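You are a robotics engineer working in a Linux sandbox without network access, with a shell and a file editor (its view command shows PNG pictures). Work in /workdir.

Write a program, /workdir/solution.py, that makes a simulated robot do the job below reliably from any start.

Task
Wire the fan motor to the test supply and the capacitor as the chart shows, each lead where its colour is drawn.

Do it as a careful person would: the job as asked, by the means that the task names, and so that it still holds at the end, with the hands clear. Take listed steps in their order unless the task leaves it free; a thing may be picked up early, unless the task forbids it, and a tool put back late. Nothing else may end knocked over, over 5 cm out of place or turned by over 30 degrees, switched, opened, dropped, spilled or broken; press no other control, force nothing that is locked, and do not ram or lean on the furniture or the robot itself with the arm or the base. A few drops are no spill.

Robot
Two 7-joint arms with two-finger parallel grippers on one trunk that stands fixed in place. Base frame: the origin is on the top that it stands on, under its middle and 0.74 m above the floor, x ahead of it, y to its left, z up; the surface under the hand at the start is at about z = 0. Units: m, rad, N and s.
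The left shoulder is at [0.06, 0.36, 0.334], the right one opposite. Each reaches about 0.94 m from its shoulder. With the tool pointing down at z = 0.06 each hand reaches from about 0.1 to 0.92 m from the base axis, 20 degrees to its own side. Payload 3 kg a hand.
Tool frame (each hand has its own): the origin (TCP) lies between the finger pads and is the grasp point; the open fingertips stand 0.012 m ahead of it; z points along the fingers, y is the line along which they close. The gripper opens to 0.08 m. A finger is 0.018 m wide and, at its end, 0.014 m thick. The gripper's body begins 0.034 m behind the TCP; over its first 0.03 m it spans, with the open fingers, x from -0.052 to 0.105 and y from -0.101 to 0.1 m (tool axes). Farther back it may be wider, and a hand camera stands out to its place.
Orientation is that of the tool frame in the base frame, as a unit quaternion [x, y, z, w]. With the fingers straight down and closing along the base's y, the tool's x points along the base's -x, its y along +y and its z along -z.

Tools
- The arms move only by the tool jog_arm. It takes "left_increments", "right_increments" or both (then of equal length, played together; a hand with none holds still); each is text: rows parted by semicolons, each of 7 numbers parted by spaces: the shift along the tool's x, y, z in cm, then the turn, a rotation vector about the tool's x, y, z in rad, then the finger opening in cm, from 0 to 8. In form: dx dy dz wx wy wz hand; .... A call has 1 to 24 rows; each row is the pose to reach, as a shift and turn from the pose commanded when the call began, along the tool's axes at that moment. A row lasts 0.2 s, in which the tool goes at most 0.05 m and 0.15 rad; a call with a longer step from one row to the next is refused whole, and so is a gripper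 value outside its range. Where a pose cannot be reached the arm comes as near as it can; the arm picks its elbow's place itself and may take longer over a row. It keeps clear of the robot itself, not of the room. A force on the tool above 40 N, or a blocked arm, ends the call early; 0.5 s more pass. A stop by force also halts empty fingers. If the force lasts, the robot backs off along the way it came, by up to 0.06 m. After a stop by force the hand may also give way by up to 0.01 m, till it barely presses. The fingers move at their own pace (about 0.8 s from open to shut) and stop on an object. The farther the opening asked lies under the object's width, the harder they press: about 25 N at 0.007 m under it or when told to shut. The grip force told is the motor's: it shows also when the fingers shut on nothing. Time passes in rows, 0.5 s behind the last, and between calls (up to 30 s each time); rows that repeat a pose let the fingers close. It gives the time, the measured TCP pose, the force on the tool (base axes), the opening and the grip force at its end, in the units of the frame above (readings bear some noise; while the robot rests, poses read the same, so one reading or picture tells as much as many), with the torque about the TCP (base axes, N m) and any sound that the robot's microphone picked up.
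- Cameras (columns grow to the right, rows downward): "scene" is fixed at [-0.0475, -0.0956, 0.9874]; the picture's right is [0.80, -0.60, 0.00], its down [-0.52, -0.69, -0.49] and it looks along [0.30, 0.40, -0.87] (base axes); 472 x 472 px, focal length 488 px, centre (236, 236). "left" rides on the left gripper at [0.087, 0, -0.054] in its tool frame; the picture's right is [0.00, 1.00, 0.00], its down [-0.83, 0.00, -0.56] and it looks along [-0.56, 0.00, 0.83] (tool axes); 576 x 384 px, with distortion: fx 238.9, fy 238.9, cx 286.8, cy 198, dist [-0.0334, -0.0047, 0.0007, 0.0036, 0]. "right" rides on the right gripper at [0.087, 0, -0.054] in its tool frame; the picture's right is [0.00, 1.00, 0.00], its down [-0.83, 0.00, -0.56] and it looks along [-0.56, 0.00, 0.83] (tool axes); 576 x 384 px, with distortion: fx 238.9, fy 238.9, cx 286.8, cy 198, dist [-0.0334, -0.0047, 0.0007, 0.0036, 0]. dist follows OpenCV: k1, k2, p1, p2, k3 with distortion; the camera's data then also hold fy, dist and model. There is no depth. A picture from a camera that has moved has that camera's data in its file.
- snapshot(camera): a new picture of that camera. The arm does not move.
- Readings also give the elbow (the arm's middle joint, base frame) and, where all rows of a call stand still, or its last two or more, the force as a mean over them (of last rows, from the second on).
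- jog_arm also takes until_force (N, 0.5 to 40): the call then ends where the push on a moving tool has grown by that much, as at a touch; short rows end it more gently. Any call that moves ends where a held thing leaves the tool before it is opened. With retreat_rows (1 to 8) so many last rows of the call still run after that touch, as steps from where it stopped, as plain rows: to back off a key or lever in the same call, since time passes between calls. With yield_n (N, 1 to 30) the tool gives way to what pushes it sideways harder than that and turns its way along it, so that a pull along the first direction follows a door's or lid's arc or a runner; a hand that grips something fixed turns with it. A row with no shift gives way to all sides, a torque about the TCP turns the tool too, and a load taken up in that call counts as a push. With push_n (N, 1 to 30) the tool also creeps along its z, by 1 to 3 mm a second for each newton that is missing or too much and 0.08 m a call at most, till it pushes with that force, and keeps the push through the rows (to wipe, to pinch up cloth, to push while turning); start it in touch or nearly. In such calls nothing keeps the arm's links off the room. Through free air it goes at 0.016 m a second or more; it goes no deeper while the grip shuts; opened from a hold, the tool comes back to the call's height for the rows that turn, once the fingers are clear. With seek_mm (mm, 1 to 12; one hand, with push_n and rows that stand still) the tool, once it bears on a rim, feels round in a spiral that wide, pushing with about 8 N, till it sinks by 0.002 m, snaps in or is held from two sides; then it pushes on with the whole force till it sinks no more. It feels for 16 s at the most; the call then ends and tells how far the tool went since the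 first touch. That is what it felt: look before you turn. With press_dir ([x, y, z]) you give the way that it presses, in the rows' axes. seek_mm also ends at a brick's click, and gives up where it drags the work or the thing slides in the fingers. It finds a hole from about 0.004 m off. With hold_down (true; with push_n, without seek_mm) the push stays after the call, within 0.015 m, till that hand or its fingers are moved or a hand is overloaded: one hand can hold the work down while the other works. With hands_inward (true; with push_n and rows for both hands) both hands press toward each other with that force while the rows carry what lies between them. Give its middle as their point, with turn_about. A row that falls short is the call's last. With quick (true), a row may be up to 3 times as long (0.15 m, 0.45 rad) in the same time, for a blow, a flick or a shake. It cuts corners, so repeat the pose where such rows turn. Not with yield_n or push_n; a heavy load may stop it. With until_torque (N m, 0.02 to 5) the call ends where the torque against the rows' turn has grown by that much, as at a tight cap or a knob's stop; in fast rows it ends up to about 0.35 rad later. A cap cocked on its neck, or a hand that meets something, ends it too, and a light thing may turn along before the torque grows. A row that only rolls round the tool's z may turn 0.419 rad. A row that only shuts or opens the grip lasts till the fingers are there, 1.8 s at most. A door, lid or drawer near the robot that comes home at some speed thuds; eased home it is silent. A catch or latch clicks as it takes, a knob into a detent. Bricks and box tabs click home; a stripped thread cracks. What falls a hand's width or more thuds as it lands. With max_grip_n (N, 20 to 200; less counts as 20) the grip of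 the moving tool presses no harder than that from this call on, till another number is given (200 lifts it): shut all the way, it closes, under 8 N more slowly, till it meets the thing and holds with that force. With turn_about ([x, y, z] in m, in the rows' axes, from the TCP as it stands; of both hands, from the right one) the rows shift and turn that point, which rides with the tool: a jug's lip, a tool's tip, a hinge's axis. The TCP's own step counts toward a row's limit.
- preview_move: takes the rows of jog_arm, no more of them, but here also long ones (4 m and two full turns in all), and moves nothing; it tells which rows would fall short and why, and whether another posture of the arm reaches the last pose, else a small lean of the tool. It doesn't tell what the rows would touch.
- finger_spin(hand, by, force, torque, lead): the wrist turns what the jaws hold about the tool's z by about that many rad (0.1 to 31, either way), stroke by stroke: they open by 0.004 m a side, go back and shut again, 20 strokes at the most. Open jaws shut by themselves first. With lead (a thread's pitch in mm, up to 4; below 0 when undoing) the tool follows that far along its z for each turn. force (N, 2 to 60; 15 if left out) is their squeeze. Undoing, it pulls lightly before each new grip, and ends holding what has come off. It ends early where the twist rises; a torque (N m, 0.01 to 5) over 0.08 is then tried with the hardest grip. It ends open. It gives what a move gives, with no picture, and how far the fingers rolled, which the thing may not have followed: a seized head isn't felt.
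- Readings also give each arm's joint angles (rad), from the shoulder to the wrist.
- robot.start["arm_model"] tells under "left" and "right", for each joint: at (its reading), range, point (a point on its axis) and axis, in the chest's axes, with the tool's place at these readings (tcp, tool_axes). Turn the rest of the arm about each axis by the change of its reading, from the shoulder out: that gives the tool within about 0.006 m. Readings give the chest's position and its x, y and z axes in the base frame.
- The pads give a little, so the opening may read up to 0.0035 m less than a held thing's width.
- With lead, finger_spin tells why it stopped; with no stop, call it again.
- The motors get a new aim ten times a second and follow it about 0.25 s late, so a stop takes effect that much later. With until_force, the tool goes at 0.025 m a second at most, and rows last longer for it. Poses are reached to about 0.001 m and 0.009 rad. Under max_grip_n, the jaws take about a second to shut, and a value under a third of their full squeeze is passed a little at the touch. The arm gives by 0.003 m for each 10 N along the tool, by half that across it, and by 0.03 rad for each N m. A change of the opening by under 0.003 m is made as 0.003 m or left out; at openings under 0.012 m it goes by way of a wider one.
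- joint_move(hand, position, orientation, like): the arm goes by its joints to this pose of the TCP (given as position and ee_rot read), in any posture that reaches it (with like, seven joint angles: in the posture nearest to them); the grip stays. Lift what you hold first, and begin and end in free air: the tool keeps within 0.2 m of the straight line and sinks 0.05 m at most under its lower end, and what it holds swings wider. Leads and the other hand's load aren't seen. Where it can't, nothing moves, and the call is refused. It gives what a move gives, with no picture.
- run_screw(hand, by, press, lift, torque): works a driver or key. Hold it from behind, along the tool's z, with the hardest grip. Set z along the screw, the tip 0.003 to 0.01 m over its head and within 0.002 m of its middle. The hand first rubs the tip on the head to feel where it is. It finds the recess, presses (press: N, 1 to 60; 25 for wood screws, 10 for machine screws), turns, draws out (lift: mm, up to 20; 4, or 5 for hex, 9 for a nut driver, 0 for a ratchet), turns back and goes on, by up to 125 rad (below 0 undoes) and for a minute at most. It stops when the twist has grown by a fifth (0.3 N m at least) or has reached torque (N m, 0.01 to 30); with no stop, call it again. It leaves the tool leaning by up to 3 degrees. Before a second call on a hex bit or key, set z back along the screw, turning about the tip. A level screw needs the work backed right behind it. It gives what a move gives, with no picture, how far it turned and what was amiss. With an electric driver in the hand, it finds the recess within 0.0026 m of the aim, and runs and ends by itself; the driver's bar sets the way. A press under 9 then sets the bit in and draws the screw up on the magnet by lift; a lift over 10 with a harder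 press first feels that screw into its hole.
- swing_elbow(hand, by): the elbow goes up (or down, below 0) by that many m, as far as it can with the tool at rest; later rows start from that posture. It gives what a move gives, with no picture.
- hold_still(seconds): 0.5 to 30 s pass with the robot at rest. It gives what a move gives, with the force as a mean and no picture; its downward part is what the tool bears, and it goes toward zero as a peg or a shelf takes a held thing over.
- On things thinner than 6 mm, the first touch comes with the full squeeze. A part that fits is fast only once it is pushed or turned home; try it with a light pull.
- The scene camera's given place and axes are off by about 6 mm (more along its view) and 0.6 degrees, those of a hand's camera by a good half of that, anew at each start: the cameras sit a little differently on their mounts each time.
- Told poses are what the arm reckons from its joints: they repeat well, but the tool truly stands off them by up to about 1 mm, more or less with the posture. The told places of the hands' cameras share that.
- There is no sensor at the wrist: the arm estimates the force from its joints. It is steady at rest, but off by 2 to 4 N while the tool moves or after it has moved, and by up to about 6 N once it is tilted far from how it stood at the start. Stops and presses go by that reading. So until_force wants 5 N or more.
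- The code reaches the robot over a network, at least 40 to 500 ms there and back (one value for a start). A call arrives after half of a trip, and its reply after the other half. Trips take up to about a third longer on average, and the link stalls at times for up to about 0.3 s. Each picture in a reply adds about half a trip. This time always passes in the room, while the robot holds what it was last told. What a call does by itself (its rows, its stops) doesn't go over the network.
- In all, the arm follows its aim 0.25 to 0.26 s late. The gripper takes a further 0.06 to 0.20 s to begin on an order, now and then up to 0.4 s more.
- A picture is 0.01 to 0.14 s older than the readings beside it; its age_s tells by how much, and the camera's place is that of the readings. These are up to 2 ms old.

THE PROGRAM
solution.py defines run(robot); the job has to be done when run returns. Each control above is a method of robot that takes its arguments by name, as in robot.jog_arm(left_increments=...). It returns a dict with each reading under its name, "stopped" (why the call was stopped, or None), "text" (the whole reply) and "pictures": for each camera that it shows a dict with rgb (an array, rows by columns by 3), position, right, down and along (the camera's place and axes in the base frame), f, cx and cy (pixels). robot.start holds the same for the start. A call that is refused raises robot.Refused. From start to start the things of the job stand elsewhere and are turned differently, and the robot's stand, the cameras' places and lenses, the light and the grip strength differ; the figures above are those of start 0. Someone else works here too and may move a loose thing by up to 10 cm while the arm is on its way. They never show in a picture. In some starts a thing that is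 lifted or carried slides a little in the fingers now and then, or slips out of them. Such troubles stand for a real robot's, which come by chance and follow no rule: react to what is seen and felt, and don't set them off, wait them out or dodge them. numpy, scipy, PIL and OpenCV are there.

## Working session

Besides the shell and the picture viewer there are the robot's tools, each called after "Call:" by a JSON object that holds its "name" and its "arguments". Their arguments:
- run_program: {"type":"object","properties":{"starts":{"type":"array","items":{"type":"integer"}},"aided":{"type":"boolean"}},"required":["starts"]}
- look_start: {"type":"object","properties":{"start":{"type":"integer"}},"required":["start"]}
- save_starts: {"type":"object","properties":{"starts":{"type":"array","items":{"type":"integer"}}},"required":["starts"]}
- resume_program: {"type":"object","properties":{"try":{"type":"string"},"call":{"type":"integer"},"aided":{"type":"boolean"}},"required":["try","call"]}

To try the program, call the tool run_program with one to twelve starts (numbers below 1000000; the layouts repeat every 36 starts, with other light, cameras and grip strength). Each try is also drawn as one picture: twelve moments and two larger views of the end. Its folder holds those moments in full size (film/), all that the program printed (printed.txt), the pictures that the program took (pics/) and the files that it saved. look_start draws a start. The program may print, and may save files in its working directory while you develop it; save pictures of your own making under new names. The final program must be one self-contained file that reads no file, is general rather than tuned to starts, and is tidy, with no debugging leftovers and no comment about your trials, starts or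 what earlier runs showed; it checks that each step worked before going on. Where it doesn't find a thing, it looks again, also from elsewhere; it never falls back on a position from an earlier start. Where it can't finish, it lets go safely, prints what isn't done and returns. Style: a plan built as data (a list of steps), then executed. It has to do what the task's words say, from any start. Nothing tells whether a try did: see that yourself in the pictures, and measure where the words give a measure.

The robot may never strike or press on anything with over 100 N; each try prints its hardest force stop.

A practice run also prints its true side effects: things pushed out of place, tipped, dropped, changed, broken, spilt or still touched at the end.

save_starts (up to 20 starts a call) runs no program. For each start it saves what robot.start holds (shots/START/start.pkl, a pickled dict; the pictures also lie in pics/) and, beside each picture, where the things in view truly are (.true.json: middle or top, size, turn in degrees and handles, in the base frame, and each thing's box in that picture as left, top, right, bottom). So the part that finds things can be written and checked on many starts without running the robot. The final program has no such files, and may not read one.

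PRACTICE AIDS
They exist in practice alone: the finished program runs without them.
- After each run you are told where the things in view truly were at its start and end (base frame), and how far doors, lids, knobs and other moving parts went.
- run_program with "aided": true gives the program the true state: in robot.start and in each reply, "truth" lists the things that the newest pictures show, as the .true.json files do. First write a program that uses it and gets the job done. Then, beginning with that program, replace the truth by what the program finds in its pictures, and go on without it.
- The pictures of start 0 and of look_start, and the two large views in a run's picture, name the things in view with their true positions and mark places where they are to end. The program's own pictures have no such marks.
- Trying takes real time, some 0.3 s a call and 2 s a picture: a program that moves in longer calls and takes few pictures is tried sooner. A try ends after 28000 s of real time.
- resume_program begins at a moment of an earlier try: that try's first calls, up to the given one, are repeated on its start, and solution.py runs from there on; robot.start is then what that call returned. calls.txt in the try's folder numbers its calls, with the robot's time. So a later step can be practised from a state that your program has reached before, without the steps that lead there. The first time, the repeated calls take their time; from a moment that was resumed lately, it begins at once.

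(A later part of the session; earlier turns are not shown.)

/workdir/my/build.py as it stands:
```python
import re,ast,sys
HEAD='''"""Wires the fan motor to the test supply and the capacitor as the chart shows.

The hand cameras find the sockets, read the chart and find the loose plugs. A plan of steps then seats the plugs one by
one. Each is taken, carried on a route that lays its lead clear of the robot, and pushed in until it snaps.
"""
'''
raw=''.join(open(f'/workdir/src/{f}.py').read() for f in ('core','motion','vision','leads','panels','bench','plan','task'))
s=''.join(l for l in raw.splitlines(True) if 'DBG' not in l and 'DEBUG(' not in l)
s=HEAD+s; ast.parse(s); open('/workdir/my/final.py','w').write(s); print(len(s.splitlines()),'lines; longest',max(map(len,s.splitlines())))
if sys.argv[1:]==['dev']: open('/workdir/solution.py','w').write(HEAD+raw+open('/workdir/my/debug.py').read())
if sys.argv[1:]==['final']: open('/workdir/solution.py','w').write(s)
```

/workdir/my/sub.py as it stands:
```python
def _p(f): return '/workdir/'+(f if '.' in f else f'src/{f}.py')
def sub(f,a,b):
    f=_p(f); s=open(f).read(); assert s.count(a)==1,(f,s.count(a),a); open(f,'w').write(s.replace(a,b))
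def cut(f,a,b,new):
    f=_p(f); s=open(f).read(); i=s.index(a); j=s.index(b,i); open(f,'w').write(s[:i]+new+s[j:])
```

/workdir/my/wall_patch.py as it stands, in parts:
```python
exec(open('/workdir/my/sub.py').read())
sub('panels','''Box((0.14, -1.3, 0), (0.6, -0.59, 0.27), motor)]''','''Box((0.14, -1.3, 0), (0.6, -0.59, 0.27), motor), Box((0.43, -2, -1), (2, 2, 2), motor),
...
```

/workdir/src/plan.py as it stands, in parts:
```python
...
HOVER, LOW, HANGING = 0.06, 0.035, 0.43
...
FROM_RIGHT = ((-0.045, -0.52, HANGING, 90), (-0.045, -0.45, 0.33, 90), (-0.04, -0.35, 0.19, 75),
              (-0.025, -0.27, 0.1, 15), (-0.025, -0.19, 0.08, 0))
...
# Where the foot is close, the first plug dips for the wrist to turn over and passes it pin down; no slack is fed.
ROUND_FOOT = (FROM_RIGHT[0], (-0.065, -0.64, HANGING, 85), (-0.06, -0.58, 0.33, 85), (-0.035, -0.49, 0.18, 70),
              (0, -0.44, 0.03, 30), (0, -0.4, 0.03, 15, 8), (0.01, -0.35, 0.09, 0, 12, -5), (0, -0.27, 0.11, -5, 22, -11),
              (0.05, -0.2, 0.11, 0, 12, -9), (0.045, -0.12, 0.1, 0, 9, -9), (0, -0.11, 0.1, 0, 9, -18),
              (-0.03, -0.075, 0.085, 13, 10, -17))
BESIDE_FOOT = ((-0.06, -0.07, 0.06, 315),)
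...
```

```bash
cd /workdir && cat src/task.py; cat my/debug.py
```

```text
# ---------------------------------------------------------------- the job

Step = namedtuple("Step", "action socket")
TRIES = 8
STILL = np.zeros((8, 3))
RESTING = 0.006  # how far short of home a plug rests under a light push
GIVE = 0.00025  # how far the arm gives for each newton
PATIENCE = 3000  # seconds after which nothing new is begun


class Job:
    def __init__(self, robot):
        self.body = Body(robot)
        self.bench = Bench(self.body)
        self.planner = Planner(self.body, self.bench)
        self.held, self.leading, self.tries = None, False, 0
        self.offset = np.zeros(3)

    def aim(self, way):
        """Looks at what is to be taken from close by; gives the pose that takes it."""
        bench, hold, (colour, spot, _, _) = self.bench, way.hold, way.plug
        view = bench.picture(way.hand)
        bench.note(way.hand, view)
        if hold.site:
            expected = np.r_[place(spot, np.array([hold.site]))[0, :2], spot[2] + hold.site[2]]
            found, sure = fit_cable(view, colour_maps(view)[colour], expected)
        else:
            expected = spot
            yaws = spot[2] + np.arange(-3, 4) * 0.12
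            found, sure = fit_plug(view, colour_maps(view), colour, middle_of(spot)[:2], yaws, 0.014)
            bench.set_clutter(min(bench.plugs(colour), key=lambda seen: norm(seen.spot[:2] - found[:2]), default=None))
        print("DBG aim", ((found - expected) * [1000, 1000, 57]).round(1), round(sure, 2))
        if sure < 0.45:
            bench.loose = [plug for plug in bench.loose if plug is not way.plug]
            raise Trouble(f"the {colour} lead is not where it was")
        (position, axes), spin = way.poses[1], turn(2, found[2] - expected[2])
        return lying(found)[0] + spin @ (position - lying(expected)[0]), spin @ axes

    def take(self, route):
        """Takes a plug or its cable off the bench."""
        body, bench, way = self.body, self.bench, route.take
        hand, colour = way.hand, way.plug.colour
        bench.set_clutter()
        body.go(hand, route.path[0])
        body.grip(hand, way.opening)
        pose = self.aim(way)
        above = shifted(pose, 0.35 * (way.poses[0][0] - way.poses[1][0]))
        own, room = body.tool_clearance([above, pose], way.opening)
        if min(own.min(), room.min()) < -0.002:
            raise Trouble(f"there is no room to take the {colour} lead")
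        bench.taken += 1
        if body.glide(hand, above):
            body.glide(hand, pose, step=0.005, until_force=12)
        self.offset = (body.pose(hand)[0] - pose[0]) @ pose[1]
        if norm(self.offset) > 0.0045:
            print("DBG down", (self.offset * 1000).round(1), body.state[hand + "_ft_force"], body.state["stopped"])
            body.glide(hand, way.poses[0], until_force=30)
            raise Trouble(f"the fingers did not get down to the {colour} lead")
        body.grip(hand, 0)
        self.held = route
        DEBUG(self, "grip")
        self.check_grip()

    def holding(self):
        way = self.held.take
        width = self.body.width(way.hand)
        return 0.001 < width < 0.007 if way.hold.site else 0.0105 < width < 0.0185

    def check_grip(self):
        if not self.holding():
            print("DBG width", self.body.width(self.held.take.hand))
            raise Trouble(f"the fingers do not hold the {self.held.take.plug.colour} lead")

    def carry(self, path):
        self.body.sweep(self.held.take.hand, path, 18)
        self.check_grip()

    def release(self, *away):
        hand = self.held.take.hand
        self.body.grip(hand, AJAR)
        self.held = None
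        self.body.glide(hand, *away, until_force=25)

    def lay(self, way):
        """Lays what is held on the bench, and looks how it came to lie."""
        bench, plug = self.bench, self.held.take.plug
        if self.body.glide(way.hand, between(*way.poses, 0.7)):
            self.body.glide(way.hand, between(*way.poses, 0.98), step=0.005, until_force=10)
        bench.moved[plug.colour] = way.plug.spot, self.leading
        bench.loose = [known for known in bench.loose if known is not plug] + [way.plug]
        self.release(way.poses[0])
        bench.note(way.hand, bench.picture(way.hand))

    def bear(self, shifts, force, **options):
        """Pushes the held plug toward the panel, while the hand makes small shifts."""
        body, hand = self.body, self.held.take.hand
        pose = body.pose(hand)
        poses = [shifted(pose, shift) for shift in shifts]
        body.jog(hand, poses, push_n=force, press_dir=(EX @ pose[1]).tolist(), **options)
        DEBUG(self, f"press{force}")

    def press(self, shifts, force, **options):
        """Pushes only a plug that has not yet snapped in."""
        if not self.body.snapped:
            self.bear(shifts, force, **options)

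    def shove(self, hand, step, force):
        """Adds to a full push for a moment; a stop at the robot's force limit is no knock here."""
        body = self.body
        if not body.snapped:
            kept, body.knocks = (body.knocks, body.wary), 0
            body.glide(hand, shifted(body.pose(hand), 0.006 * EX), step=step, until_force=force)
            body.knocks, body.wary = kept
            DEBUG(self, f"pressS{force}")

    def find_hole(self, hand, before, home, up):
        """Feels for the hole with a light push, if need be a little lower and higher; tells whether the pin sank in."""
        body = self.body
        for rise in (0, -0.006, 0.005):
            starts = [shifted(before, rise * up - back * EX) for back in (0, 0.004, -0.002)]
            if any(body.glide(hand, start, step=0.005, until_force=14) for start in starts):
                self.check_grip()
                DEBUG(self, "before")
                self.press(STILL[:3], 12, seek_mm=4)
                short = (home[0] - body.pose(hand)[0])[0]
                if body.snapped or "sank" in (body.state["stopped"] or "") or short < 0.009:
                    return short > -0.004
                self.pull_out(hand, before)
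        return False

    def pull_out(self, hand, before):
        body = self.body
        for _ in range(2):
            pose = body.pose(hand)
            body.jog(hand, [shifted(pose, (before[0] - pose[0]) * EX * i / 8) for i in range(1, 9)])

    def lever(self, hand, home, up):
        """A plug that sits askew in the fingers jams in the hole's mouth; it is levered straight till it slides on."""
        body = self.body
        jammed = body.pose(hand)[0]
        sense = -1 if (jammed - home[0]) @ up > 0 else 1
        steps, gone = 2 + round(abs((jammed - home[0]) @ up) / 0.002), 0
        for way in [sense] * steps + [-sense] * (steps + 3):
            if -way * up @ body.state[hand + "_ft_force"] < 16:
                self.press(STILL[:6] + 0.002 * way * up, 14)
                gone += way
            if body.pose(hand)[0][0] > max(jammed[0] + 0.003, home[0][0] - 0.008):
                return
        self.press(STILL[:6] - 0.002 * gone * up, 14)

    def push_home(self, hand, home, up):
        """Pushes till the plug snaps in: steadily, then harder, then with a wiggle. A grip that slides is renewed."""
        def jammed(short):
            offset = self.body.pose(hand)[0] - home[0]
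            return offset[0] < -short or abs(offset @ up) > 0.0035

        phases = np.linspace(0, 2 * PI, 21)[1:, None]
        wiggle = 0.0012 * (np.sin(phases) * up + np.sin(2 * phases) * np.cross(up, EX))
        for short, harder in ((0.008, (0.0003, 8)), (0.002, (0.0015, 14))):
            self.press(STILL, 28)
            if jammed(short):
                self.lever(hand, home, up)
            self.press(STILL, 28)
            deep = not jammed(0.009)
            for push in (partial(self.shove, hand, *harder), partial(self.press, wiggle, 30)):
                push()
                if not self.body.snapped and self.body.pose(hand)[0][0] > home[0][0] - 0.0015:
                    if not deep:
                        return
                    self.regrip(hand, home)

    def regrip(self, hand, home):
        """Takes a new grip on a plug whose pin rests in the hole, just short of home."""
        body = self.body
        body.jog(hand, [shifted(body.pose(hand), GIVE * min(body.state[hand + "_ft_force"][0], -4) * EX)])
        body.grip(hand, AJAR)
        behind = shifted(body.pose(hand), (home[0] - body.pose(hand)[0] - RESTING) * EX)
        body.glide(hand, behind, step=0.005, until_force=30)
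        body.grip(hand, 0)
        DEBUG(self, "pressR")
        self.check_grip()

    def enter_by_stages(self, ahead, hand, before, home, up):
        """Sets the pin in the hole with a grip that is too far ahead for the last push, then moves the grip back.
        The hand may meet the panel on the way, so it creeps, and feels for the hole only if that fails."""
        def depth():
            return PIN + (body.pose(hand)[0] - seated[0])[0]

        body, seated = self.body, shifted(home, ahead * EX)
        if body.glide(hand, before, step=0.005, until_force=14):
            self.check_grip()
            DEBUG(self, "before")
            body.glide(hand, shifted(seated, -RESTING * EX), step=0.001, until_force=12)
            DEBUG(self, "pressC")
        if norm(seated[0] - body.pose(hand)[0]) > 0.009 and not self.find_hole(hand, before, seated, up):
            return False
        if depth() < 0.008:
            self.lever(hand, shifted(seated, -0.002 * EX), up)
        if depth() < 0.0065:
            return False
        self.regrip(hand, shifted(body.pose(hand), (RESTING - ahead) * EX))
        return True

    def push_in(self, socket, way):
        """Seats the held plug and lets go of it."""
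        body, hand = self.body, way.hand
        gate, before, home = (shifted(pose, pose[1] @ self.offset) for pose in way.poses)
        up, body.snapped = held_frame(home, way.hold)[1][:, 2], False
        DEBUG(self, home)
        ahead = (self.bench.mouth(socket) - held_frame(way.poses[2], way.hold)[0])[0]
        enter = partial(self.enter_by_stages, ahead) if ahead > 0.001 else self.find_hole
        if enter(hand, before, home, up):
            self.push_home(hand, home, up)
            if not body.snapped:
                self.pull_out(hand, before)
            if not self.holding():
                self.regrip(hand, home)
                self.push_home(hand, home, up)
        if not body.snapped:
            self.pull_out(hand, before)
            body.glide(hand, before, gate, step=0.005, until_force=20)
            raise Trouble(f"the plug did not snap into {socket}")
        self.bench.seated.add(socket)
        self.bear(STILL[:6], 15)
        body.glide(hand, shifted(body.pose(hand), -0.002 * EX))
        DEBUG(self, "pressE")
        self.release(withdrawn(body.pose(hand), 0.012), shifted(body.pose(hand), gate[0] - before[0] - 0.008 * EX))
        body.glide(hand, shifted(body.pose(hand), 0.05 * EZ))

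    def let_go(self):
        """Lays what the hand still holds back where it came from, or else on what is under it."""
        body, (way, _, path, _) = self.body, self.held
        try:
            self.check_grip()
            passed = norm(body.arms[way.hand].pose(path)[0] - body.pose(way.hand)[0]).argmin()
            self.carry(path[max(passed, 1):0:-1])
            self.lay(way)
        except Trouble:
            pose = body.pose(way.hand)
            if self.holding():
                body.glide(way.hand, shifted(pose, (0.02 - pose[0][2]) * EZ), step=0.005, until_force=10)
            self.release(shifted(pose, max(0.075 - pose[0][2], 0) * EZ))

    def move(self, route, socket=None):
        """Takes a plug along a route; a pose at which that goes wrong is shunned from then on."""
        bench, plug = self.bench, route.take.plug
        at_stake, self.leading = route.take, bench.leads_the_way(plug)
        try:
            self.take(route)
            at_stake = route.put
            if route.put.via:
                bench.loose = [known for known in bench.loose if known.colour != plug.colour]
                bench.moved.pop(plug.colour, None)
            self.carry(route.path[1:])
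            if route.put.plug:
                self.lay(route.put)
            else:
                self.push_in(socket, route.put)
        except Trouble:
            self.planner.failures.append(at_stake.poses[-1])
            if self.held:
                self.let_go()
            raise

    def loose_plugs(self, socket):
        """The plugs that may go into a socket, the one that should first."""
        return sorted(self.bench.search(self.bench.chart[socket]), key=self.bench.leads_the_way, reverse=True)

    def put_aside(self, socket):
        """Gets this socket's lead off the strip before the panels, where another lead is to be laid out first."""
        plugs = self.loose_plugs(socket)
        face = self.bench.panels[MOTOR, 0]
        clear = all(plug.spot[0] > face - 0.02 and (plug.cable[:, 0] > face - 0.08).all() for plug in plugs)
        if clear or self.bench.partner(socket) in self.bench.seated:
            return True
        routes = (self.planner.route_aside(plug, PANEL_OF[self.bench.partner(socket)]) for plug in plugs)
        route = next(filter(None, routes), None)
        if route:
            self.move(route)
        return True

    def routes(self, socket, puts):
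        """What can be done toward seating a plug, the most direct first. After some tries either plug will do."""
        bench, planner, partner = self.bench, self.planner, self.bench.partner(socket)
        plugs = self.loose_plugs(socket)
        fit = [plug for plug in plugs if partner in bench.seated or bench.leads_the_way(plug) or self.tries > 4]
        yield from (planner.route_to_socket(plug, puts) for plug in fit)
        yield from (planner.route_to_stage(plug, puts) for plug in fit)
        self.tries += 2  # the last resorts use up more tries
        yield from (planner.route_aside(plug, PANEL_OF[partner]) for plug in plugs if partner not in bench.seated)
        yield from (planner.route_to_stage(plug, puts) for plug in plugs[len(fit):])

    def plug_in(self, socket):
        """Seats a plug of the charted colour; one that lies awkwardly is first moved into the open."""
        bench = self.bench
        if PANEL_OF[socket] != MOTOR and bench.partner(socket) not in bench.seated:
            return True
        puts = self.planner.ways_to_socket(socket)
        if not puts:
            print(f"no hand can get at {socket}")
            return True
        route = next(filter(None, self.routes(socket, puts)), None)
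        if not route:
            bench.taken += 1
            raise Trouble(f"there is no way to take the {bench.chart[socket]} lead to {socket}")
        self.move(route, socket)
        return socket in bench.seated

    def work_off(self, step):
        self.planner.failures, self.tries = [], 0
        while self.tries < TRIES and step.socket not in self.bench.seated and self.body.state["time_s"] < PATIENCE:
            self.tries += 1
            try:
                if step.action(self, step.socket):
                    return
            except Trouble as why:
                print(why)

    def stand_clear(self):
        with suppress(Trouble, Stuck):
            if self.held:
                self.let_go()
        for hand in HANDS:
            with suppress(Trouble, Stuck):
                self.body.park(hand)


def make_plan(bench):
    """Lead by lead, the motor's end first; of two leads on one side the later one is put aside before."""
    plan = []
    for first, second in (("LINK", "START"), ("COMMON", "MAIN")):
        plan.append(Step(Job.put_aside, second))
        plan += [Step(Job.plug_in, end) for socket in (first, second) for end in (socket, bench.partner(socket))]
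    return plan


def run(robot):
    job = Job(robot)
    bench = job.bench
    try:
        bench.survey()
        bench.read_chart()
        DEBUG(job, "survey")
        for _ in range(2):
            for step in make_plan(bench):
                job.work_off(step)
            bench.inspect()
            if bench.seated == set(NAMES):
                break
    except (Trouble, Stuck) as why:
        print(why)
    job.stand_clear()
    DEBUG(job, "end")
    missing = [socket for socket in NAMES if socket not in bench.seated]
    print("Not wired: " + ", ".join(missing) if missing else "All four leads are plugged in as the chart shows.")
import json,builtins
_log=open('log.txt','w')
def LOG(*a): builtins.print(*a,file=_log,flush=True)
def print(*a,**k):
    LOG(*a)
    if not str(a[0]).startswith('DBG'): builtins.print(*a,**k)
def DEBUG(job,tag):
    b=job.body; be=job.bench
    if isinstance(tag,tuple): job.home=tag; return
    if tag.startswith('press'):
        h=job.held.take.hand; s=b.state
        LOG('DBG p'+tag[5:],((b.pose(h)[0]-job.home[0])*1000).round(1),'SNAP'*b.snapped+str(np.round(s[h+'_ft_force']).astype(int)),*(['sunk%.1f'%(1000*s.get(f'the {h} tool went since the first touch',[0])[0]),'MISS' if not s['stopped'] else '' if 'sank' in s['stopped'] or b.snapped else s['stopped'][28:110]] if tag=='press12' else [(s['stopped'] or '')[28:60]]))
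    if tag=='survey':
        LOG('panels',be.panels.round(4).tolist(),'mounts',{h:(m*1000).round(1).tolist() for h,m in be.mounts.items()},'t',b.state['time_s'],''.join(c[0] for c in be.chart.values()))
        json.dump({'panels':be.panels.tolist(),'mounts':{h:m.tolist() for h,m in be.mounts.items()}},open('cal.json','w'))
    if tag in('grip','before') and 'truth' in b.robot.start:
        hand,colour,hold=job.held.take.hand,job.held.take.plug.colour,job.held.take.hold
        r=b.robot.snapshot(camera=hand); p,a=b.pose(hand); p0,a0=grasp((np.zeros(3),np.eye(3)),hold); F=a@a0.T; o=p-F@p0
        T=[t for t in r['truth'] if t['name']==colour+' plug']
        if T:
            t=min(T,key=lambda t:norm(np.array(t['centre'])-p))
            LOG('  ',tag,'inhand',((np.array(t['centre'])-o)@F*1000+[12,0,0]).round(1),'tilt',t.get('tilt'),'w',b.width(hand),*(['F',np.round(b.state[hand+'_ft_force']).astype(int)] if tag=='before' else []),'t',b.state['time_s'])
        else: LOG('  ',tag,'no truth')
    if tag=='end': LOG('end',b.state['time_s'],sorted(be.seated))
import pickle
_pic=Bench.picture; _count=[0]
def _picture(self,hand):
    r=self.body.robot.snapshot(camera=hand); _count[0]+=1
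    if self.panels is not None:
        pickle.dump(dict(hand=hand,pic=r['pictures'][hand],truth=r.get('truth'),state={k:v for k,v in self.body.state.items() if k not in('pictures','truth')},seated=set(self.seated),loose=[tuple(p) for p in self.loose],taken=self.taken,mounts=self.mounts,panels=self.panels,resting=self.body.resting),open(f'snap{_count[0]:02d}.pkl','wb'))
    return View(r['pictures'][hand],self.mounts[hand])
Bench.picture=_picture
_note=Bench.note
def _n(self,hand,view,least=0.65):
    o=_note(self,hand,view,least); LOG('DBG note',_count[0],' '.join(f'{p.colour[:3]}({p.spot[0]:.3f},{p.spot[1]:.3f},{np.degrees(wrap(p.spot[2])):.0f}){len(p.cable)}' for p in self.loose if p.seen==self.taken)); return o
Bench.note=_n
_take=Job.take
def _t(self,route):
    w=route.take; h=w.hold; p=route.put.plug; f=lambda s:f'({s[0]:.3f},{s[1]:.3f},{np.degrees(wrap(s[2])):.0f})'
    LOG(f"GO {w.plug.colour}{f(w.plug.spot)} {w.hand[0]}{h.flip}/{np.degrees(h.pitch):.0f}"+('' if p else f"/{np.degrees(Rotation.from_matrix(held_frame(route.put.poses[-1],h)[1]).as_rotvec()[0]):.0f}/{h.back*1000:.0f}"),'cable%.0f'%(100*np.hypot(*h.site[:2])) if h.site else 'skew' if w.opening==WIDE else '','->',f(p.spot) if p else 'socket',f"cost {route.cost:.1f} t {self.body.state['time_s']:.0f} snap {_count[0]}")
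    return _take(self,route)
Job.take=_t
PATIENCE=3000
```

```bash
cd /workdir && cat my/t30.py; cat my/e_var.py; cat my/t42.py; cat my/lg2.sh
```

```text
exec(open('/workdir/my/dev.py').read())
from multiprocessing import Pool
import builtins
def print(*a): pass
def desc(r): 
    h=r.take.hold; roll=np.degrees(Rotation.from_matrix(held_frame(r.put.poses[-1],h)[1]).as_rotvec()[0])
    return f"{r.take.hand[0]}{h.flip}/{np.degrees(h.pitch):.0f}"+(f"/{roll:.0f}" if not r.put.plug else '')+('c' if h.site else 's' if r.take.opening==WIDE else '')+f":{r.cost:.0f}"
def best(j,H,s):
    pl=j.planner; puts=pl.ways_to_socket(s)
    if not puts: return 'NOPUT'
    r=pl.route_to_socket(H,puts)
    if r: return desc(r)
    r=pl.route_to_stage(H,puts); return 'STAGE '+desc(r) if r else 'NONE'
def one(n):
    j=fake_job(n); b=j.bench; pl=j.planner; out=[]; t=time.time(); hd=lambda s:sorted(b.plugs(CHART[s]),key=b.leads_the_way,reverse=True)
    for pair in (('LINK','START'),('COMMON','MAIN')):
        P=hd(pair[1])
        if P and min(p.spot[0] for p in P)<b.panels[1,0]-.02:
            r=next(filter(None,(pl.route_aside(x,PANEL_OF[b.partner(pair[1])]) for x in P)),None); out.append('aside '+(desc(r) if r else 'NONE'))
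            if r: H=r.put.plug; b.loose=[p for p in b.loose if p.colour!=H.colour]+[H,H._replace(spot=H.spot-.25*heading(H.spot[2]))]; b.moved[H.colour]=H.spot,True
        for s in pair:
            P=hd(s)
            if len(P)==2: out.append(f"{s[:3]} {best(j,P[0],s)}")
            b.loose=[p for p in b.loose if p.colour!=CHART[s]]; b.seated|={s,b.partner(s)}
    return f'{n} '+' | '.join(out)+f' {time.time()-t:.0f}s'
if __name__=='__main__':
    with Pool(2) as p:
        for o in p.imap(one,[int(a) for a in sys.argv[1:]] or range(36)): builtins.print(o,flush=True)

_R0=ROUND_FOOT
def variant(dx,y): return tuple((s[0]+dx*k,*s[1:]) for s,k in zip(_R0[:-1],(1,1,.75,.4,.4,.2,0,0)))+((.01,y,.1,10,12),)
VAR={(.04,-.07):(177.6,466.0,209.7,352.1),(.04,-.03):(371.2,197.3,221.6,203.5),(.08,-.03):(197.5,214.9,189.6,186.6)}
_run=run; _plan=make_plan
def make_plan(bench): return _plan(bench)[:5]
_JOB=[]
_init=Job.__init__
def _i(self,robot): _init(self,robot); _JOB.append(self)
Job.__init__=_i
def _trace(tag):
    job=_JOB[0]; b=job.body
    if job.held and len(job.held.put.via)>3 and b.width('left')<.02:
        c=job.held.take.plug.colour; T=b.robot.snapshot(camera='scene')['truth']; p,A=held_frame(b.pose('left'),job.held.take.hold)
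        LOG('DBG trace',tag,'%.0f,%.0f,%.0f/%.0f,%.0f,%.0f'%(*p*100,*Rotation.from_matrix(A).as_euler('ZYX',degrees=True)),*['%.0f,%.0f,%.1f/%s,%s'%(*np.array(t['centre'])*100,t.get('yaw'),t.get('tilt')) for t in T if t['name']==c+' plug' and norm(np.array(t['centre'])-p)>.04])
_glide=Body.glide
def _g(self,hand,*poses,**k):
    o=_glide(self,hand,*poses,**k)
    if k.get('until_force')==18: _trace('g')
    return o
Body.glide=_g
def run(robot):
    global ROUND_FOOT
    v=next(k for k,fs in VAR.items() if any(abs(f-robot.start['pictures']['scene']['f'])<.06 for f in fs)); print('variant',v)
    ROUND_FOOT=variant(*v); _run(robot)
exec(open('/workdir/my/t30.py').read().split("def one")[0]); P=builtins.print
order=['LINK','FEED','START','OUT','COMMON','NEUTRAL','MAIN','LIVE']
def one(a):
    n,s=a; j=fake_job(n); b=j.bench; b.loose=[]; b.seated=set(order[:order.index(s)])
    return f'{n} {s} '+' '.join(f"{w.hand[0]}{w.hold.flip}/{np.degrees(w.hold.pitch):.0f}/{np.degrees(Rotation.from_matrix(held_frame(w.poses[-1],w.hold)[1]).as_rotvec()[0]):.0f}/{w.hold.back*1e3:.0f}g{(b.mouth(s)[0]-held_frame(w.poses[1],w.hold)[0][0]-PIN)*1e3:.0f}n{np.degrees(angle_between(w.poses[1][1],w.poses[2][1])):.0f}r{j.body.tool_clearance(w.poses,AJAR)[1].min()*1e3:.0f}o{j.body.tool_clearance(w.poses,AJAR)[0].min()*1e3:.0f}:{w.costs.min():.1f}" for w in sorted(j.planner.ways_to_socket(s),key=lambda w:w.costs.min())[:14])
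if __name__=='__main__':
    with Pool(2) as p:
        for o in p.imap(one,[(int(n),s) for n in sys.argv[1].split(',') for s in (sys.argv[2:] or order)]): P(o)
#!/bin/bash
# very compact log
for d in /workdir/runs/$1; do echo "== $d"; grep -v "DBG   route\|DBG sweep.*None$\|DBG refused\|swing off\|^panels\|DBG note\|DBG aim\|DBG trace\|inspect" $d/log.txt | sed 's/DBG //;s/stopped in row//;s/(\(left\|right\) hand): the force on the tool//;s/the commanded.*//;s/inhand//;s/  */ /g;s/ )\?: it sank.*/ sank/;s/ d\?)\?: the force on.*//;s/ w 0.012[0-9]//;s/ tilt 90//;s/ t [0-9]*\.[0-9]$//;s/-> socket/S/' | cut -c1-${2:-110} | awk '/^GO|^the|^end|^noway/{printf "\n%s", $0; next}{printf " |%s", $0}'; echo; done
```

```bash
cd /workdir && export OMP_NUM_THREADS=1 && python - <<'E'
exec(open('/workdir/my/sub.py').read())
sub('plan','''ROUND_FOOT = (FROM_RIGHT[0], (-0.065, -0.64, HANGING, 85), (-0.06, -0.58, 0.33, 85), (-0.035, -0.49, 0.18, 70),
              (0, -0.44, 0.03, 30), (0, -0.4, 0.03, 15, 8), (0.01, -0.35, 0.09, 0, 12, -5), (0, -0.27, 0.11, -5, 22, -11),
              (0.05, -0.2, 0.11, 0, 12, -9), (0.045, -0.12, 0.1, 0, 9, -9), (0, -0.11, 0.1, 0, 9, -18),
              (-0.03, -0.075, 0.085, 13, 10, -17))''','''ROUND_FOOT = (FROM_RIGHT[0], (-0.065, -0.64, HANGING, 85), (-0.06, -0.58, 0.33, 85), (-0.035, -0.49, 0.18, 70),
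              (0, -0.44, 0.03, 30), (0, -0.4, 0.03, 15, 8), (0.01, -0.35, 0.09, 0, 12, -5),
              (0, -0.27, 0.11, -5, 22, -11), (0.05, -0.2, 0.11, 0, 12, -9), (0.045, -0.12, 0.1, 0, 9, -9),
              (0, -0.11, 0.1, 0, 9, -18), (-0.03, -0.075, 0.085, 13, 10, -17))''')
E
python my/build.py dev; time python my/t30.py 10 27 29 0; time python my/t42.py 0,2 FEED OUT
```

```text
1879 lines; longest 121
10 LIN STAGE r0/20:4 | STA l1/8/-12s:13 88s
27 LIN STAGE r0/20s:8 | STA l1/8/-12:10 | aside l1/40:2 | COM l1/11/-15:4 | MAI l1/20/-10:4 68s
29 LIN STAGE l0/20s:13 | COM l1/11/-15:3 | MAI l1/35/-10:4 75s
0 aside r0/0s:6 | LIN l1/20/-20:14 | STA r1/0/30:11 | MAI l1/35/-15:5 60s
0 FEED l0/10/15/22g11n0r8o18:1.4 l0/5/15/24g11n0r6o21:1.5 r0/25/30/16g11n0r10o16:1.7 l0/10/10/22g11n0r10o14:1.9 l0/5/10/24g11n0r6o16:1.9 r0/31/30/16g11n0r12o9:2.2 r0/5/15/24g11n0r6o21:2.2 r0/5/10/24g11n0r6o16:2.4 r1/20/40/16g11n0r4o36:2.4 r0/10/10/22g11n0r10o14:2.4 l0/18/20/16g11n0r9o17:2.5 r1/35/40/16g11n0r7o18:2.6 r0/10/15/22g11n0r8o18:2.6 r0/25/25/16g11n0r11o12:2.7
0 OUT l0/10/10/20g11n0r10o36:0.8 l0/5/10/24g11n0r8o39:1.1 l0/10/15/20g11n0r9o42:1.2 l1/11/15/16g11n0r4o44:1.4 r1/20/25/20g11n0r14o41:1.5 r1/11/20/22g11n0r10o43:1.5 r1/20/20/20g11n0r13o36:1.5 r1/11/25/22g11n0r13o48:1.6 r0/18/30/20g11n0r13o48:1.6 l0/18/10/16g11n0r9o26:1.6 r0/25/25/20g11n0r15o36:1.6 r1/6/20/24g11n0r9o47:1.7 r0/31/25/16g11n0r12o30:1.7 r1/35/25/16g11n0r13o25:1.7
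2 FEED l0/10/10/24g11n0r11o39:0.9 l0/18/10/20g11n0r13o30:1.6 r0/25/25/20g11n0r14o43:1.7 r0/31/25/16g11n0r12o38:1.8 r1/35/20/16g11n0r10o24:1.8 l0/5/15/24g11n0r6o49:1.9 r0/5/-10/24g11n0r8o26:2.0 r0/18/25/24g11n0r10o46:2.0 l0/10/0/24g11n0r12o26:2.1 r0/31/20/16g11n0r12o30:2.2 r1/35/15/16g11n0r10o17:2.2 r0/10/0/24g11n0r12o26:2.2 r0/0/-10/24g11n0r5o35:2.5 r0/5/-15/22g11n0r6o25:2.6
2 OUT l0/10/0/22g11n0r8o53:0.9 l0/10/10/22g11n0r10o67:1.1 l0/18/0/16g11n0r8o47:1.2 r1/11/20/22g11n0r10o77:1.5 r1/20/20/20g11n0r13o71:1.5 l0/5/10/24g11n0r8o69:1.5 r1/11/25/22g11n0r13o83:1.6 l1/11/25/22g11n0r13o83:1.7 r1/6/20/24g11n0r9o80:1.7 r1/20/25/20g11n0r14o77:1.7 l0/25/0/16g11n0r8o39:1.7 l1/6/25/24g11n0r10o85:1.7 r1/6/25/24g11n0r10o85:1.7 r1/35/15/16g11n0r12o50:1.9
real	2m29.350s
user	4m29.969s
sys	0m18.567s

real	0m5.665s
user	0m9.736s
sys	0m0.288s
```

```bash
cd /workdir && awk 'length>120{print FILENAME": "FNR": "$0}' my/final.py; cat my/dev.py | head -60; cat src/motion.py
```

```text
my/final.py: 1251: # What a plug passes on its way to a socket: x and y from that socket's panel, height, then yaw, nod and roll in degrees.
import glob,json,sys,time,pickle,os
for f in ('src/core','src/motion','src/vision','src/leads','src/panels','src/bench','src/plan','src/task'): exec(open(f'/workdir/{f}.py').read())
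np.set_printoptions(precision=4,suppress=True,linewidth=170)
def load(f):
    d=json.load(open(f[:-4]+'.json')); d['rgb']=cv2.imread(f)[:,:,::-1]; return d
def pics(run,cam='left'): return [f for f in sorted(glob.glob(f'/workdir/runs/{run}/pics/*_{cam}.png')) if '/000_' not in f]
def truth_plugs(n):
    out={}
    for f in glob.glob(f'/workdir/shots/{n%36}/pics/*.true.json')+glob.glob(f'/workdir/runs/007_start{n}/pics/*.true.json'):
        for t in json.load(open(f))['things']:
            if t['name'].endswith(' plug') and 'yaw' in t:
                d=heading(np.radians(t['yaw']+90)); out[tuple(np.round(t['centre'][:2],2))]=(t['name'].split()[0],np.array(t['centre'])*[1,1,0]+[0,0,.0065]+.012*d,np.arctan2(d[1],d[0]))
    return list(out.values())
OFFS={**{n:(0,0) for n in range(36)},4:(-.05,-.05),32:(-.05,0),10:(-.05,.05),27:(-.05,.05),29:(-.05,.05),2:(0,-.05),11:(0,-.05),25:(0,-.05)}
def draw(v,items,name=None,k=1):
    im=(255*(v.rgb/255)**.8).astype(np.uint8)[:,:,::-1].copy()
    if k!=1: im=cv2.resize(im,None,fx=k,fy=k,interpolation=cv2.INTER_CUBIC)
    for spot,txt in items:
        P=(v.project(place(spot,np.array([(.018,0),(0,0),(0,.0065),(-.028,.0065),(-.028,-.0065),(0,-.0065),(0,0)])))+.5)*k-.5
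        cv2.polylines(im,[np.round(P*8).astype(np.int32)],False,(0,255,0),1,cv2.LINE_AA,3); cv2.putText(im,txt,tuple(int(a) for a in P[0]+6),0,.35,(255,255,255),1)
    if name: cv2.putText(im,name,(3,12),0,.45,(0,255,255),1)
    return im
def sheet(ims,cols,f='/workdir/my/z.png'):
    ims=list(ims)
    while len(ims)%cols: ims.append(ims[0]*0)
    cv2.imwrite(f,np.vstack([np.hstack(ims[i:i+cols]) for i in range(0,len(ims),cols)]))
def crop(v,spot,txt='',half=.04,S=250,img=None):
    c=v.project(place(spot,np.array([(-.01,0)])))[0]; h=max(int(half*v.focal[0]/abs((place(spot,np.zeros((1,2)))[0]-v.position)@v.axes[:,2])),12); k=S/(2*h); x0,y0=int(c[0])-h,int(c[1])-h
    src=(255*(v.rgb/255)**.8).astype(np.uint8)[:,:,::-1] if img is None else cv2.cvtColor((np.clip(img,0,1)*255).astype(np.uint8),cv2.COLOR_GRAY2BGR)
    im=cv2.resize(cv2.copyMakeBorder(src,400,400,400,400,0)[y0+400:y0+400+2*h,x0+400:x0+400+2*h],(S,S),interpolation=cv2.INTER_CUBIC)
    P=(v.project(place(spot,np.array([(.018,0),(0,.0065),(-.028,.0065),(-.028,-.0065),(0,-.0065)])))+.5-[x0,y0])*k-.5
    for p in P: cv2.circle(im,tuple(int(round(a)) for a in p),1,(0,255,0),-1)
    cv2.putText(im,txt,(3,12),0,.4,(0,255,255),1); return im
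def overlay(v,B,k=2,g=.7):
    im=cv2.resize((255*(v.rgb/255)**g).astype(np.uint8)[:,:,::-1],None,fx=k,fy=k,interpolation=cv2.INTER_CUBIC)
    def line(P):
        if (((P-v.position)@v.axes[:,2])<.03).any(): return
        cv2.polylines(im,[np.round(((v.project(P)+.5)*k-.5)*8).astype(np.int32)],False,(0,255,0),1,cv2.LINE_AA,3)
    for b in B:
        if b.round_about is not None:
            a=np.linspace(0,2*PI,30); j=b.round_about
            for s in (-1,1):
                L=np.zeros((30,3)); L[:,j]=s*b.half[j]; L[:,j-1]=np.cos(a)*b.half[j-1]; L[:,j-2]=np.sin(a)*b.half[j-1]; line(b.middle+L@b.axes.T)
            continue
        for j in range(3):
            for s in ((1,1),(1,-1),(-1,1),(-1,-1)):
                L=np.zeros((8,3)); L[:,j]=np.linspace(-1,1,8); L[:,j-1],L[:,j-2]=s; line(b.middle+(L*b.half)@b.axes.T)
    return im

def DEBUG(*a): pass
def true_panels(n):
    ox,oy=OFFS[n%36]; return np.array([[.26+ox,.645+oy],[.26+ox,.49+oy],[.26+ox,.225+oy]])
CHART=dict(LIVE='red',MAIN='red',NEUTRAL='black',COMMON='black',LINK='yellow',FEED='yellow',START='blue',OUT='blue')
exec(open('/workdir/my/fake.py').read())
def fake_job(n):
    j=Job(Fake(n%36)); j.bench.panels=true_panels(n); j.body.furniture=furniture(j.bench.panels); j.bench.chart=CHART
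    j.bench.loose=[Plug(c,np.r_[f[:2],y],np.array([np.r_[(f-heading(y)*(.052+.01*k))[:2],y] for k in range(12)]),0) for c,f,y in truth_plugs(n)]
    return j
def scatter(x,y,c,xr,yr,cr,W=560,H=380,gx=None,gy=None):
    im=np.full((H,W,3),255,np.uint8); X=lambda v:int((v-xr[0])/(xr[1]-xr[0])*W); Y=lambda v:int(H-(v-yr[0])/(yr[1]-yr[0])*H)


# ---------------------------------------------------------------- moving

POLE = Box((-0.022, -0.022, 0), (0.022, 0.022, 1.0), round_about=2)
POLE_BASE = [Box((-0.057, -0.057, 0), (0.057, 0.057, 0.085), round_about=2),
             Box((-0.13, -0.034, 0.075), (0.086, 0.034, 0.115))]
KEEP_OFF = 0.021  # the gap that the controller keeps between parts of the robot
PARKED = {"left": np.array([0.7, -0.3, -1.5, 1.6, 0, 1.7, 0]), "right": np.array([0.0, -0.45, 0, 1.9, 0, 1.5, 0])}
CABLE_LAYER = 0.075  # empty hands travel above the cables
BARRED, TOUCHING = 100.0, 3.5
PART = 8


def other(hand):
    return HANDS[hand == "left"]


class Body:
    """The robot: its readings, its room to move, and its motions. One arm works while the other is parked."""

    def __init__(self, robot):
        self.robot = robot
        self.state = robot.start
        self.arms = {hand: Arm(hand, robot.start) for hand in HANDS}
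        self.opening = {hand: self.width(hand) for hand in HANDS}
        self.resting = {hand: self.arms[hand].balls(self.joints(hand), 0.08)[0] for hand in HANDS}
        self.furniture, self.clutter = [], []
        self.random = np.random.default_rng(1)
        self.knocks, self.wary, self.snapped = 0, False, False

    def heed(self, reply):
        """Takes in the reply to a move. After a knock the arm feels its way, and after a few it stops for good."""
        self.state = reply
        self.snapped |= "snap" in reply["text"]
        if "passed its limit" in (reply["stopped"] or ""):
            print("DBG KNOCK", reply["stopped"][:90], reply["left_position"], reply["right_position"])
            self.knocks, self.wary = self.knocks + 1, True
            if self.knocks > 4:
                raise Stuck("the arm keeps running into something")

    def joints(self, hand):
        return np.array(self.state[hand + "_joint angles"])

    def pose(self, hand):
        return np.array(self.state[hand + "_position"]), Rotation.from_quat(self.state[hand + "_ee_rot"]).as_matrix()

    def width(self, hand):
        return self.state[hand + "_gripper_width"]

    def room(self, points, floor=0.0):
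        """How far points are from the bench and what stands on it."""
        boxes = POLE_BASE + self.furniture + self.clutter
        return np.min([points[..., 2] - floor] + [box.distance(points) for box in boxes], 0)

    def tool_clearance(self, poses, opening):
        """For each pose of a hand: the gap to the robot's feet and pole beyond what must be kept, and to the room."""
        points = np.array([position + ball_places(opening)[TOOL] @ axes.T for position, axes in poses])
        feet = np.vstack([balls[BALL_LINK == 0] for balls in self.resting.values()])
        own = np.minimum((gaps(points, feet) - np.tile(RADII[BALL_LINK == 0], 2)).min(2), POLE.distance(points))
        return (own - RADII[TOOL]).min(1) - KEEP_OFF, (self.room(points, -0.02 * FINGER[TOOL]) - RADII[TOOL]).min(1)

    def clearance(self, hand, q, opening):
        """The same two gaps for postures of an arm, ball by ball."""
        balls = self.arms[hand].balls(q, opening)
        bulky, foot, moving, far = RADII > 0.011, BALL_LINK == 0, BALL_LINK > 1, BALL_LINK > 3
        still = np.vstack([self.resting[other(hand)][bulky], balls[0, foot]])
        sizes = np.r_[(RADII + 0.025 * SHOULDER_END)[bulky], RADII[foot]]
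        own, room = np.ones((2,) + balls.shape[:2])
        own[:, moving] = POLE.distance(balls[:, moving]) - RADII[moving]
        own[:, far] = np.minimum(own[:, far], (gaps(balls[:, far], still) - sizes).min(2) - RADII[far])
        own[:, OUTER] = np.minimum(own[:, OUTER], (gaps(balls[:, INNER], balls[:, OUTER]) - TOUCH).min(1))
        room[:, moving] = self.room(balls[:, moving]) - RADII[moving]
        return own - KEEP_OFF, room

    def strain(self, hand, q):
        """A cost for how near the arm's links come to stops and obstacles."""
        own, room = (gap[:, ~TOOL].min(1) for gap in self.clearance(hand, q, 0.02))
        slack = self.arms[hand].slack(q)
        cost = 4 * np.exp(-own.clip(0) / 0.015) + 2 * np.exp(-room.clip(0) / 0.015) + 3 * np.exp(-slack.clip(0) / 0.1)
        return cost + BARRED * ((own < 0) | (room < 0.005) | (slack < 0.04))

    def postures(self, hand, pose, count=14):
        """Some easy and unlike postures for a pose."""
        q = self.arms[hand].postures(*pose, 64)
        if not len(q):
            return q
        cost, chosen = self.strain(hand, q), []
        for i in np.argsort(cost):
            if cost[i] < BARRED and len(chosen) < count and all(norm(q[i] - q[j]) > 0.45 for j in chosen):
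                chosen.append(i)
        return q[chosen]

    def track(self, hand, q, poses):
        """The paths of postures as the tool passes through the poses, and which of them are lost on the way."""
        paths, lost = [], np.zeros(len(q), bool)
        for pose in poses:
            last = q
            q, there = self.arms[hand].follow(q, *pose)
            lost |= ~there | (np.abs(q - last).max(1) > 0.6)
            paths.append(q)
        return np.stack(paths, 1), lost

    def crowding(self, hand, paths, free, leeway):
        """How hard paths press on their bounds, from 0 to TOUCHING and on; the tool counts at its free poses only."""
        arm, q = self.arms[hand], paths.reshape(-1, 7)
        counted = np.resize(free, len(q))[:, None]
        spaces = [np.where(counted | ~TOOL, gap, 1) for gap in self.clearance(hand, q, 0.013)]
        spaces += [np.where(counted, leeway(*arm.pose(q)), 1), 0.1 * (q - arm.range[:, 0]), 0.1 * (arm.range[:, 1] - q)]
        return np.logaddexp(0, TOUCHING - np.hstack(spaces) / 0.004).reshape(paths.shape[:-1] + (-1,))

    def thread(self, hand, poses):
        """A rough path of postures through poses; it passes over those that are out of reach."""
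        layers = {i: self.arms[hand].postures(*pose, 72)
                  for i, pose in enumerate(poses) if i % 2 or i in (0, len(poses) - 1)}
        paths, totals, passed = None, None, []
        for i, q in layers.items():
            if not len(q):
                continue
            costs = 2 * np.minimum(self.strain(hand, q), 15)
            if passed:
                sums = totals + 40 * gaps(q, paths[:, -1]) ** 2 / (i - passed[-1])
                paths, totals = np.concatenate([paths[sums.argmin(1)], q[:, None]], 1), sums.min(1) + costs
            else:
                paths, totals = q[:, None], costs
            passed.append(i)
        return np.array([np.interp(np.arange(len(poses)), passed, joint) for joint in paths[totals.argmin()].T]).T

    def ease(self, hand, poses, free, leeway):
        """A path of postures that keeps off its bounds, and strictly to the poses that are not free; and its cost."""
        arm, path = self.arms[hand], self.thread(hand, poses)
        places, frames = (np.array(part) for part in zip(*poses))
        weights = np.repeat(np.where(free[:, None], [30, 3], [1500, 300]), 3, 1)
        nodes = np.eye(len(path))
        steps = np.diff(nodes, axis=0)
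        smooth = np.kron(40 * steps.T @ steps, np.eye(7))
        legs = np.flatnonzero(free[1:] | free[:-1])
        blend = np.vstack([nodes, nodes[legs] + 0.5 * steps[legs], nodes[legs[-1:]] + 0.8 * steps[legs[-1:]]])
        spread, between_nodes = np.kron(blend, np.eye(7)), len(blend) - len(path)
        best = (np.inf, path, BARRED)
        for count in range(24):
            path[~free] = arm.follow(path[~free], places[~free], frames[~free])[0]
            paths = blend @ path + 1e-5 * np.eye(8, 7, -1)[:, None]
            position, axes = arm.pose(paths[:, :len(path)].reshape(-1, 7))
            spin = Rotation.from_matrix(axes @ np.tile(frames, (8, 1, 1)).swapaxes(1, 2)).as_rotvec()
            astray = np.c_[position - np.tile(places, (8, 1)), spin].reshape(8, -1, 6) * weights
            misses = np.concatenate([np.pad(astray, ((0, 0), (0, between_nodes), (0, 0))),
                                     self.crowding(hand, paths, np.r_[free, [True] * between_nodes], leeway)], -1)
            total = (misses[0] ** 2).sum() + path.ravel() @ smooth @ path.ravel()
            if total < best[0]:
                gain, worst, stride = best[0] - total, np.abs(misses[0]).max(), np.abs(steps @ path).max()
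                cost = worst + total / 50 + 8 * max(worst - 3, 0) + 25 * max(stride - 0.27, 0)
                best = (total, path, cost + BARRED * (worst > TOUCHING or stride > 0.5))
                if gain < 0.01 * total:
                    break
            slopes = np.moveaxis(misses[1:] - misses[0], 0, 1) / 1e-5
            curve = spread.T @ block_diag(*slopes @ slopes.swapaxes(1, 2)) @ spread + smooth
            curve += (1 + count) * np.eye(path.size)
            step = np.linalg.solve(curve, spread.T @ (slopes @ misses[0, ..., None]).ravel() + smooth @ path.ravel())
            path = path - step.reshape(-1, 7) * min(1, 0.3 / np.abs(step).max())
        return best[1:]

    def find_path(self, hand, begin, goal, tries):
        """Joint-space waypoints for an empty hand between two postures, or None."""
        arm, ends = self.arms[hand], np.array([begin, goal])
        wanted = np.array([[0.016], [0.02], [CABLE_LAYER], [0.012]])

        def margins(q):
            heights = (arm.balls(q, self.width(hand))[..., 2] - RADII)[:, OUTER]
            spaces = *self.clearance(hand, q, self.width(hand)), heights
            return np.array([gap.min(1) for gap in spaces] + [0.1 * arm.slack(q)])

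        def free(q):
            away = np.abs(q[:, None] - ends).max(2) * 0.04 - 0.003
            return (margins(q) > np.minimum((at_ends[:, None] + away).min(2), wanted)).all(0)

        def passable(a, b):
            q = np.linspace(a, b, int(np.abs(b - a).max() / 0.04) + 2)
            points = arm.pose(q)[0]
            line = np.linspace(points[0], points[-1], len(q))
            return norm(points - line).max() < 0.12 and points[:, 2].min() > line[:, 2].min() - 0.04 and free(q).all()

        def grow(tree, target):
            """Extends a tree toward a posture, as far as the way is free."""
            nodes, parents = tree
            i = int(np.argmin(norm(np.array(nodes) - target)))
            step = (target - nodes[i]) * min(1, 0.4 / (norm(target - nodes[i]) + 1e-9))
            q = nodes[i] + np.linspace(0, 1, 8)[1:, None] * step
            count = np.cumprod(free(q)).sum()
            if count > 1:
                nodes.append(q[count - 1])
                parents.append(i)
            return count

        def branch(nodes, parents):
            chain = [len(nodes) - 1]
            while chain[-1]:
                chain.append(parents[chain[-1]])
            return [nodes[i] for i in chain]

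        at_ends = margins(ends)
        if passable(begin, goal):
            return [goal]
        trees = [([begin], [0]), ([goal], [0])]
        for tree, end in zip(trees, ends):
            for q in self.track(hand, end[None], [shifted(arm.pose(end), 0.03 * i * EZ) for i in (1, 2, 3)])[0][0]:
                grow(tree, q)
        for n in range(tries):
            first, second = trees[::1 if n % 2 else -1]
            if n % 4 < 2:
                target = begin + (goal - begin) * self.random.random() + self.random.normal(size=7) * (0.25 + n / tries)
            else:
                target = first[0][int(len(first[0]) * self.random.random() ** 0.5)] + self.random.normal(size=7) * 0.25
            if grow(first, np.clip(target, arm.range[:, 0] + 0.06, arm.range[:, 1] - 0.06)) > 1:
                while grow(second, first[0][-1]) == 7:
                    if norm(second[0][-1] - first[0][-1]) < 1e-6:
                        return self.shorten(branch(*trees[0])[::-1] + branch(*trees[1])[1:], passable)[1:]
        return None

    def shorten(self, path, passable):
        for _ in range(100):
            if len(path) < 3:
                break
            i = self.random.integers(1, len(path) - 1)
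            if passable(path[i - 1], path[i + 1]):
                del path[i]
                continue
            moved = path[i] + ((path[i - 1] + path[i + 1]) / 2 - path[i]) * self.random.random(7)
            if passable(path[i - 1], moved) and passable(moved, path[i + 1]):
                path[i] = moved
        return path

    def swing(self, hand, q):
        """Goes by the joints to a posture; tells whether the robot took the order."""
        position, axes = self.arms[hand].pose(q)
        try:
            self.heed(self.robot.joint_move(hand=hand, position=position.tolist(), like=q.tolist(),
                                            orientation=Rotation.from_matrix(axes).as_quat().tolist()))
        except self.robot.Refused as why:
            print("DBG refused", hand, q.round(2).tolist(), self.joints(hand).round(2).tolist(), np.min(self.clearance(hand, q, 0.013), 2).round(3).ravel().tolist(), why)
            return False
        if np.abs(self.joints(hand) - q).max() > 0.35: print("DBG swing off", hand, (self.joints(hand) - q).round(2))
        if self.state["stopped"]:
            raise Trouble(f"the {hand} arm was stopped: {self.state['stopped']}")
        return True

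    def travel(self, hand, goal):
        """Goes round the obstacles to a posture. A leg that the robot refuses is gone in short steps."""
        for _ in range(3):
            begin = self.joints(hand)
            path = self.find_path(hand, begin, goal, 200)
            if path is None:
                legs = [self.find_path(hand, *ends, 4000) for ends in ((begin, PARKED[hand]), (PARKED[hand], goal))]
                if None in legs:
                    break
                path = legs[0] + legs[1]
            for q in path:
                begin = self.joints(hand)
                if self.wary or not self.swing(hand, q):
                    self.sweep(hand, np.linspace(begin, q, int(norm(q - begin) / 0.15) + 2)[1:], 20)
                if np.abs(self.joints(hand) - q).max() > 0.4:
                    break
            else:
                self.wary = False
                return
        print("DBG noway", hand, self.joints(hand).round(3).tolist(), goal.round(3).tolist(), self.width(hand))
        raise Trouble(f"the {hand} arm found no way")

    def sweep(self, hand, path, force):
        """Takes the tool gently along a path of postures; the arm is set right before it drifts far from them.
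        Where that fails, it goes back and takes that part by its joints."""
        while len(path):
            begin, part = self.joints(hand), path[:PART]
            poses = [self.arms[hand].pose(q) for q in (begin, *part)]
            drift = np.abs(self.track(hand, begin[None], poses[1:])[0][0] - part).max(1)
            stride = np.abs(np.diff([begin, *part], axis=0))[:, :6].max(1)
            count = max(1, np.cumprod((drift < 0.22) & (stride < 0.25)).sum())
            there = self.glide(hand, *poses[1:count + 1], until_force=force)
            reached, path = path[count - 1], path[count:]
            print("DBG sweep", there, count, drift[count - 1].round(2), (self.joints(hand) - reached).round(2), self.pose(hand)[0].round(3), self.state["stopped"])
            if self.state["stopped"] and "robot's body" not in self.state["stopped"]:
                raise Trouble(f"the {hand} hand was held up on its way")
            astray = np.abs(self.joints(hand) - reached).max()
            if (not there or astray > 0.13) and not self.swing(hand, reached) and astray > 0.4:
                passed = np.argmin([norm(position - self.pose(hand)[0]) for position, _ in poses[:count]])
                self.glide(hand, *poses[passed::-1], until_force=force)
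                if not all(self.swing(hand, q) for q in (begin, *part[:count])):
                    raise Trouble(f"the {hand} arm did not keep to its way")

    def park(self, hand):
        if norm(self.pose(hand)[0] - self.arms[hand].pose(PARKED[hand])[0]) > 0.02:
            self.travel(hand, PARKED[hand])
        self.resting[hand] = self.arms[hand].balls(self.joints(hand), 0.08)[0]

    @contextmanager
    def alone(self, hand):
        """For planning: takes the other arm as parked."""
        idle = other(hand)
        kept, self.resting[idle] = self.resting[idle], self.arms[idle].balls(PARKED[idle], 0.08)[0]
        yield
        self.resting[idle] = kept

    def go(self, hand, goal):
        """Takes an empty hand to a posture, with the other one out of the way."""
        self.park(other(hand))
        self.travel(hand, goal)

    def effort(self, hand, q):
        return norm((q - self.joints(hand)) * [1, 1, 1, 1, 0.7, 0.7, 0.5])

    def rows(self, hand, poses):
        here, axes = self.pose(hand)
        rows = [np.r_[(p - here) @ axes * 100, Rotation.from_matrix(axes.T @ r).as_rotvec(), self.opening[hand] * 100]
                for p, r in poses]
        return {hand + "_increments": "; ".join(" ".join(f"{value:.4f}" for value in row) for row in rows)}

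    def jog(self, hand, poses, **options):
        """Plays poses, given in the base frame, as the rows of one call."""
        try:
            self.heed(self.robot.jog_arm(**self.rows(hand, poses), **options))
        except self.robot.Refused as why:
            raise Trouble(f"a move of the {hand} hand was refused: {why}") from why
        return self.state

    def glide(self, hand, *poses, step=0.02, until_force=15):
        """Moves the tool in straight lines through poses, until it is held up; tells whether it got there."""
        rows = []
        for first, second in zip((self.pose(hand),) + poses, poses):
            count = int(max(norm(second[0] - first[0]), angle_between(second[1], first[1]) / 6) / step) + 1
            rows += [between(first, second, (i + 1) / count) for i in range(count)]
        for i in range(0, len(rows), 24):
            part = rows[i:i + 24]
            stopped = self.jog(hand, part, until_force=until_force)["stopped"]
            if stopped or norm(self.pose(hand)[0] - part[-1][0]) > 0.02:
                break
        position, axes = self.pose(hand)
        return norm(position - poses[-1][0]) < 0.0025 and angle_between(axes, poses[-1][1]) < 0.04

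    def grip(self, hand, opening):
        self.opening[hand] = opening
        self.jog(hand, [self.pose(hand)])
```

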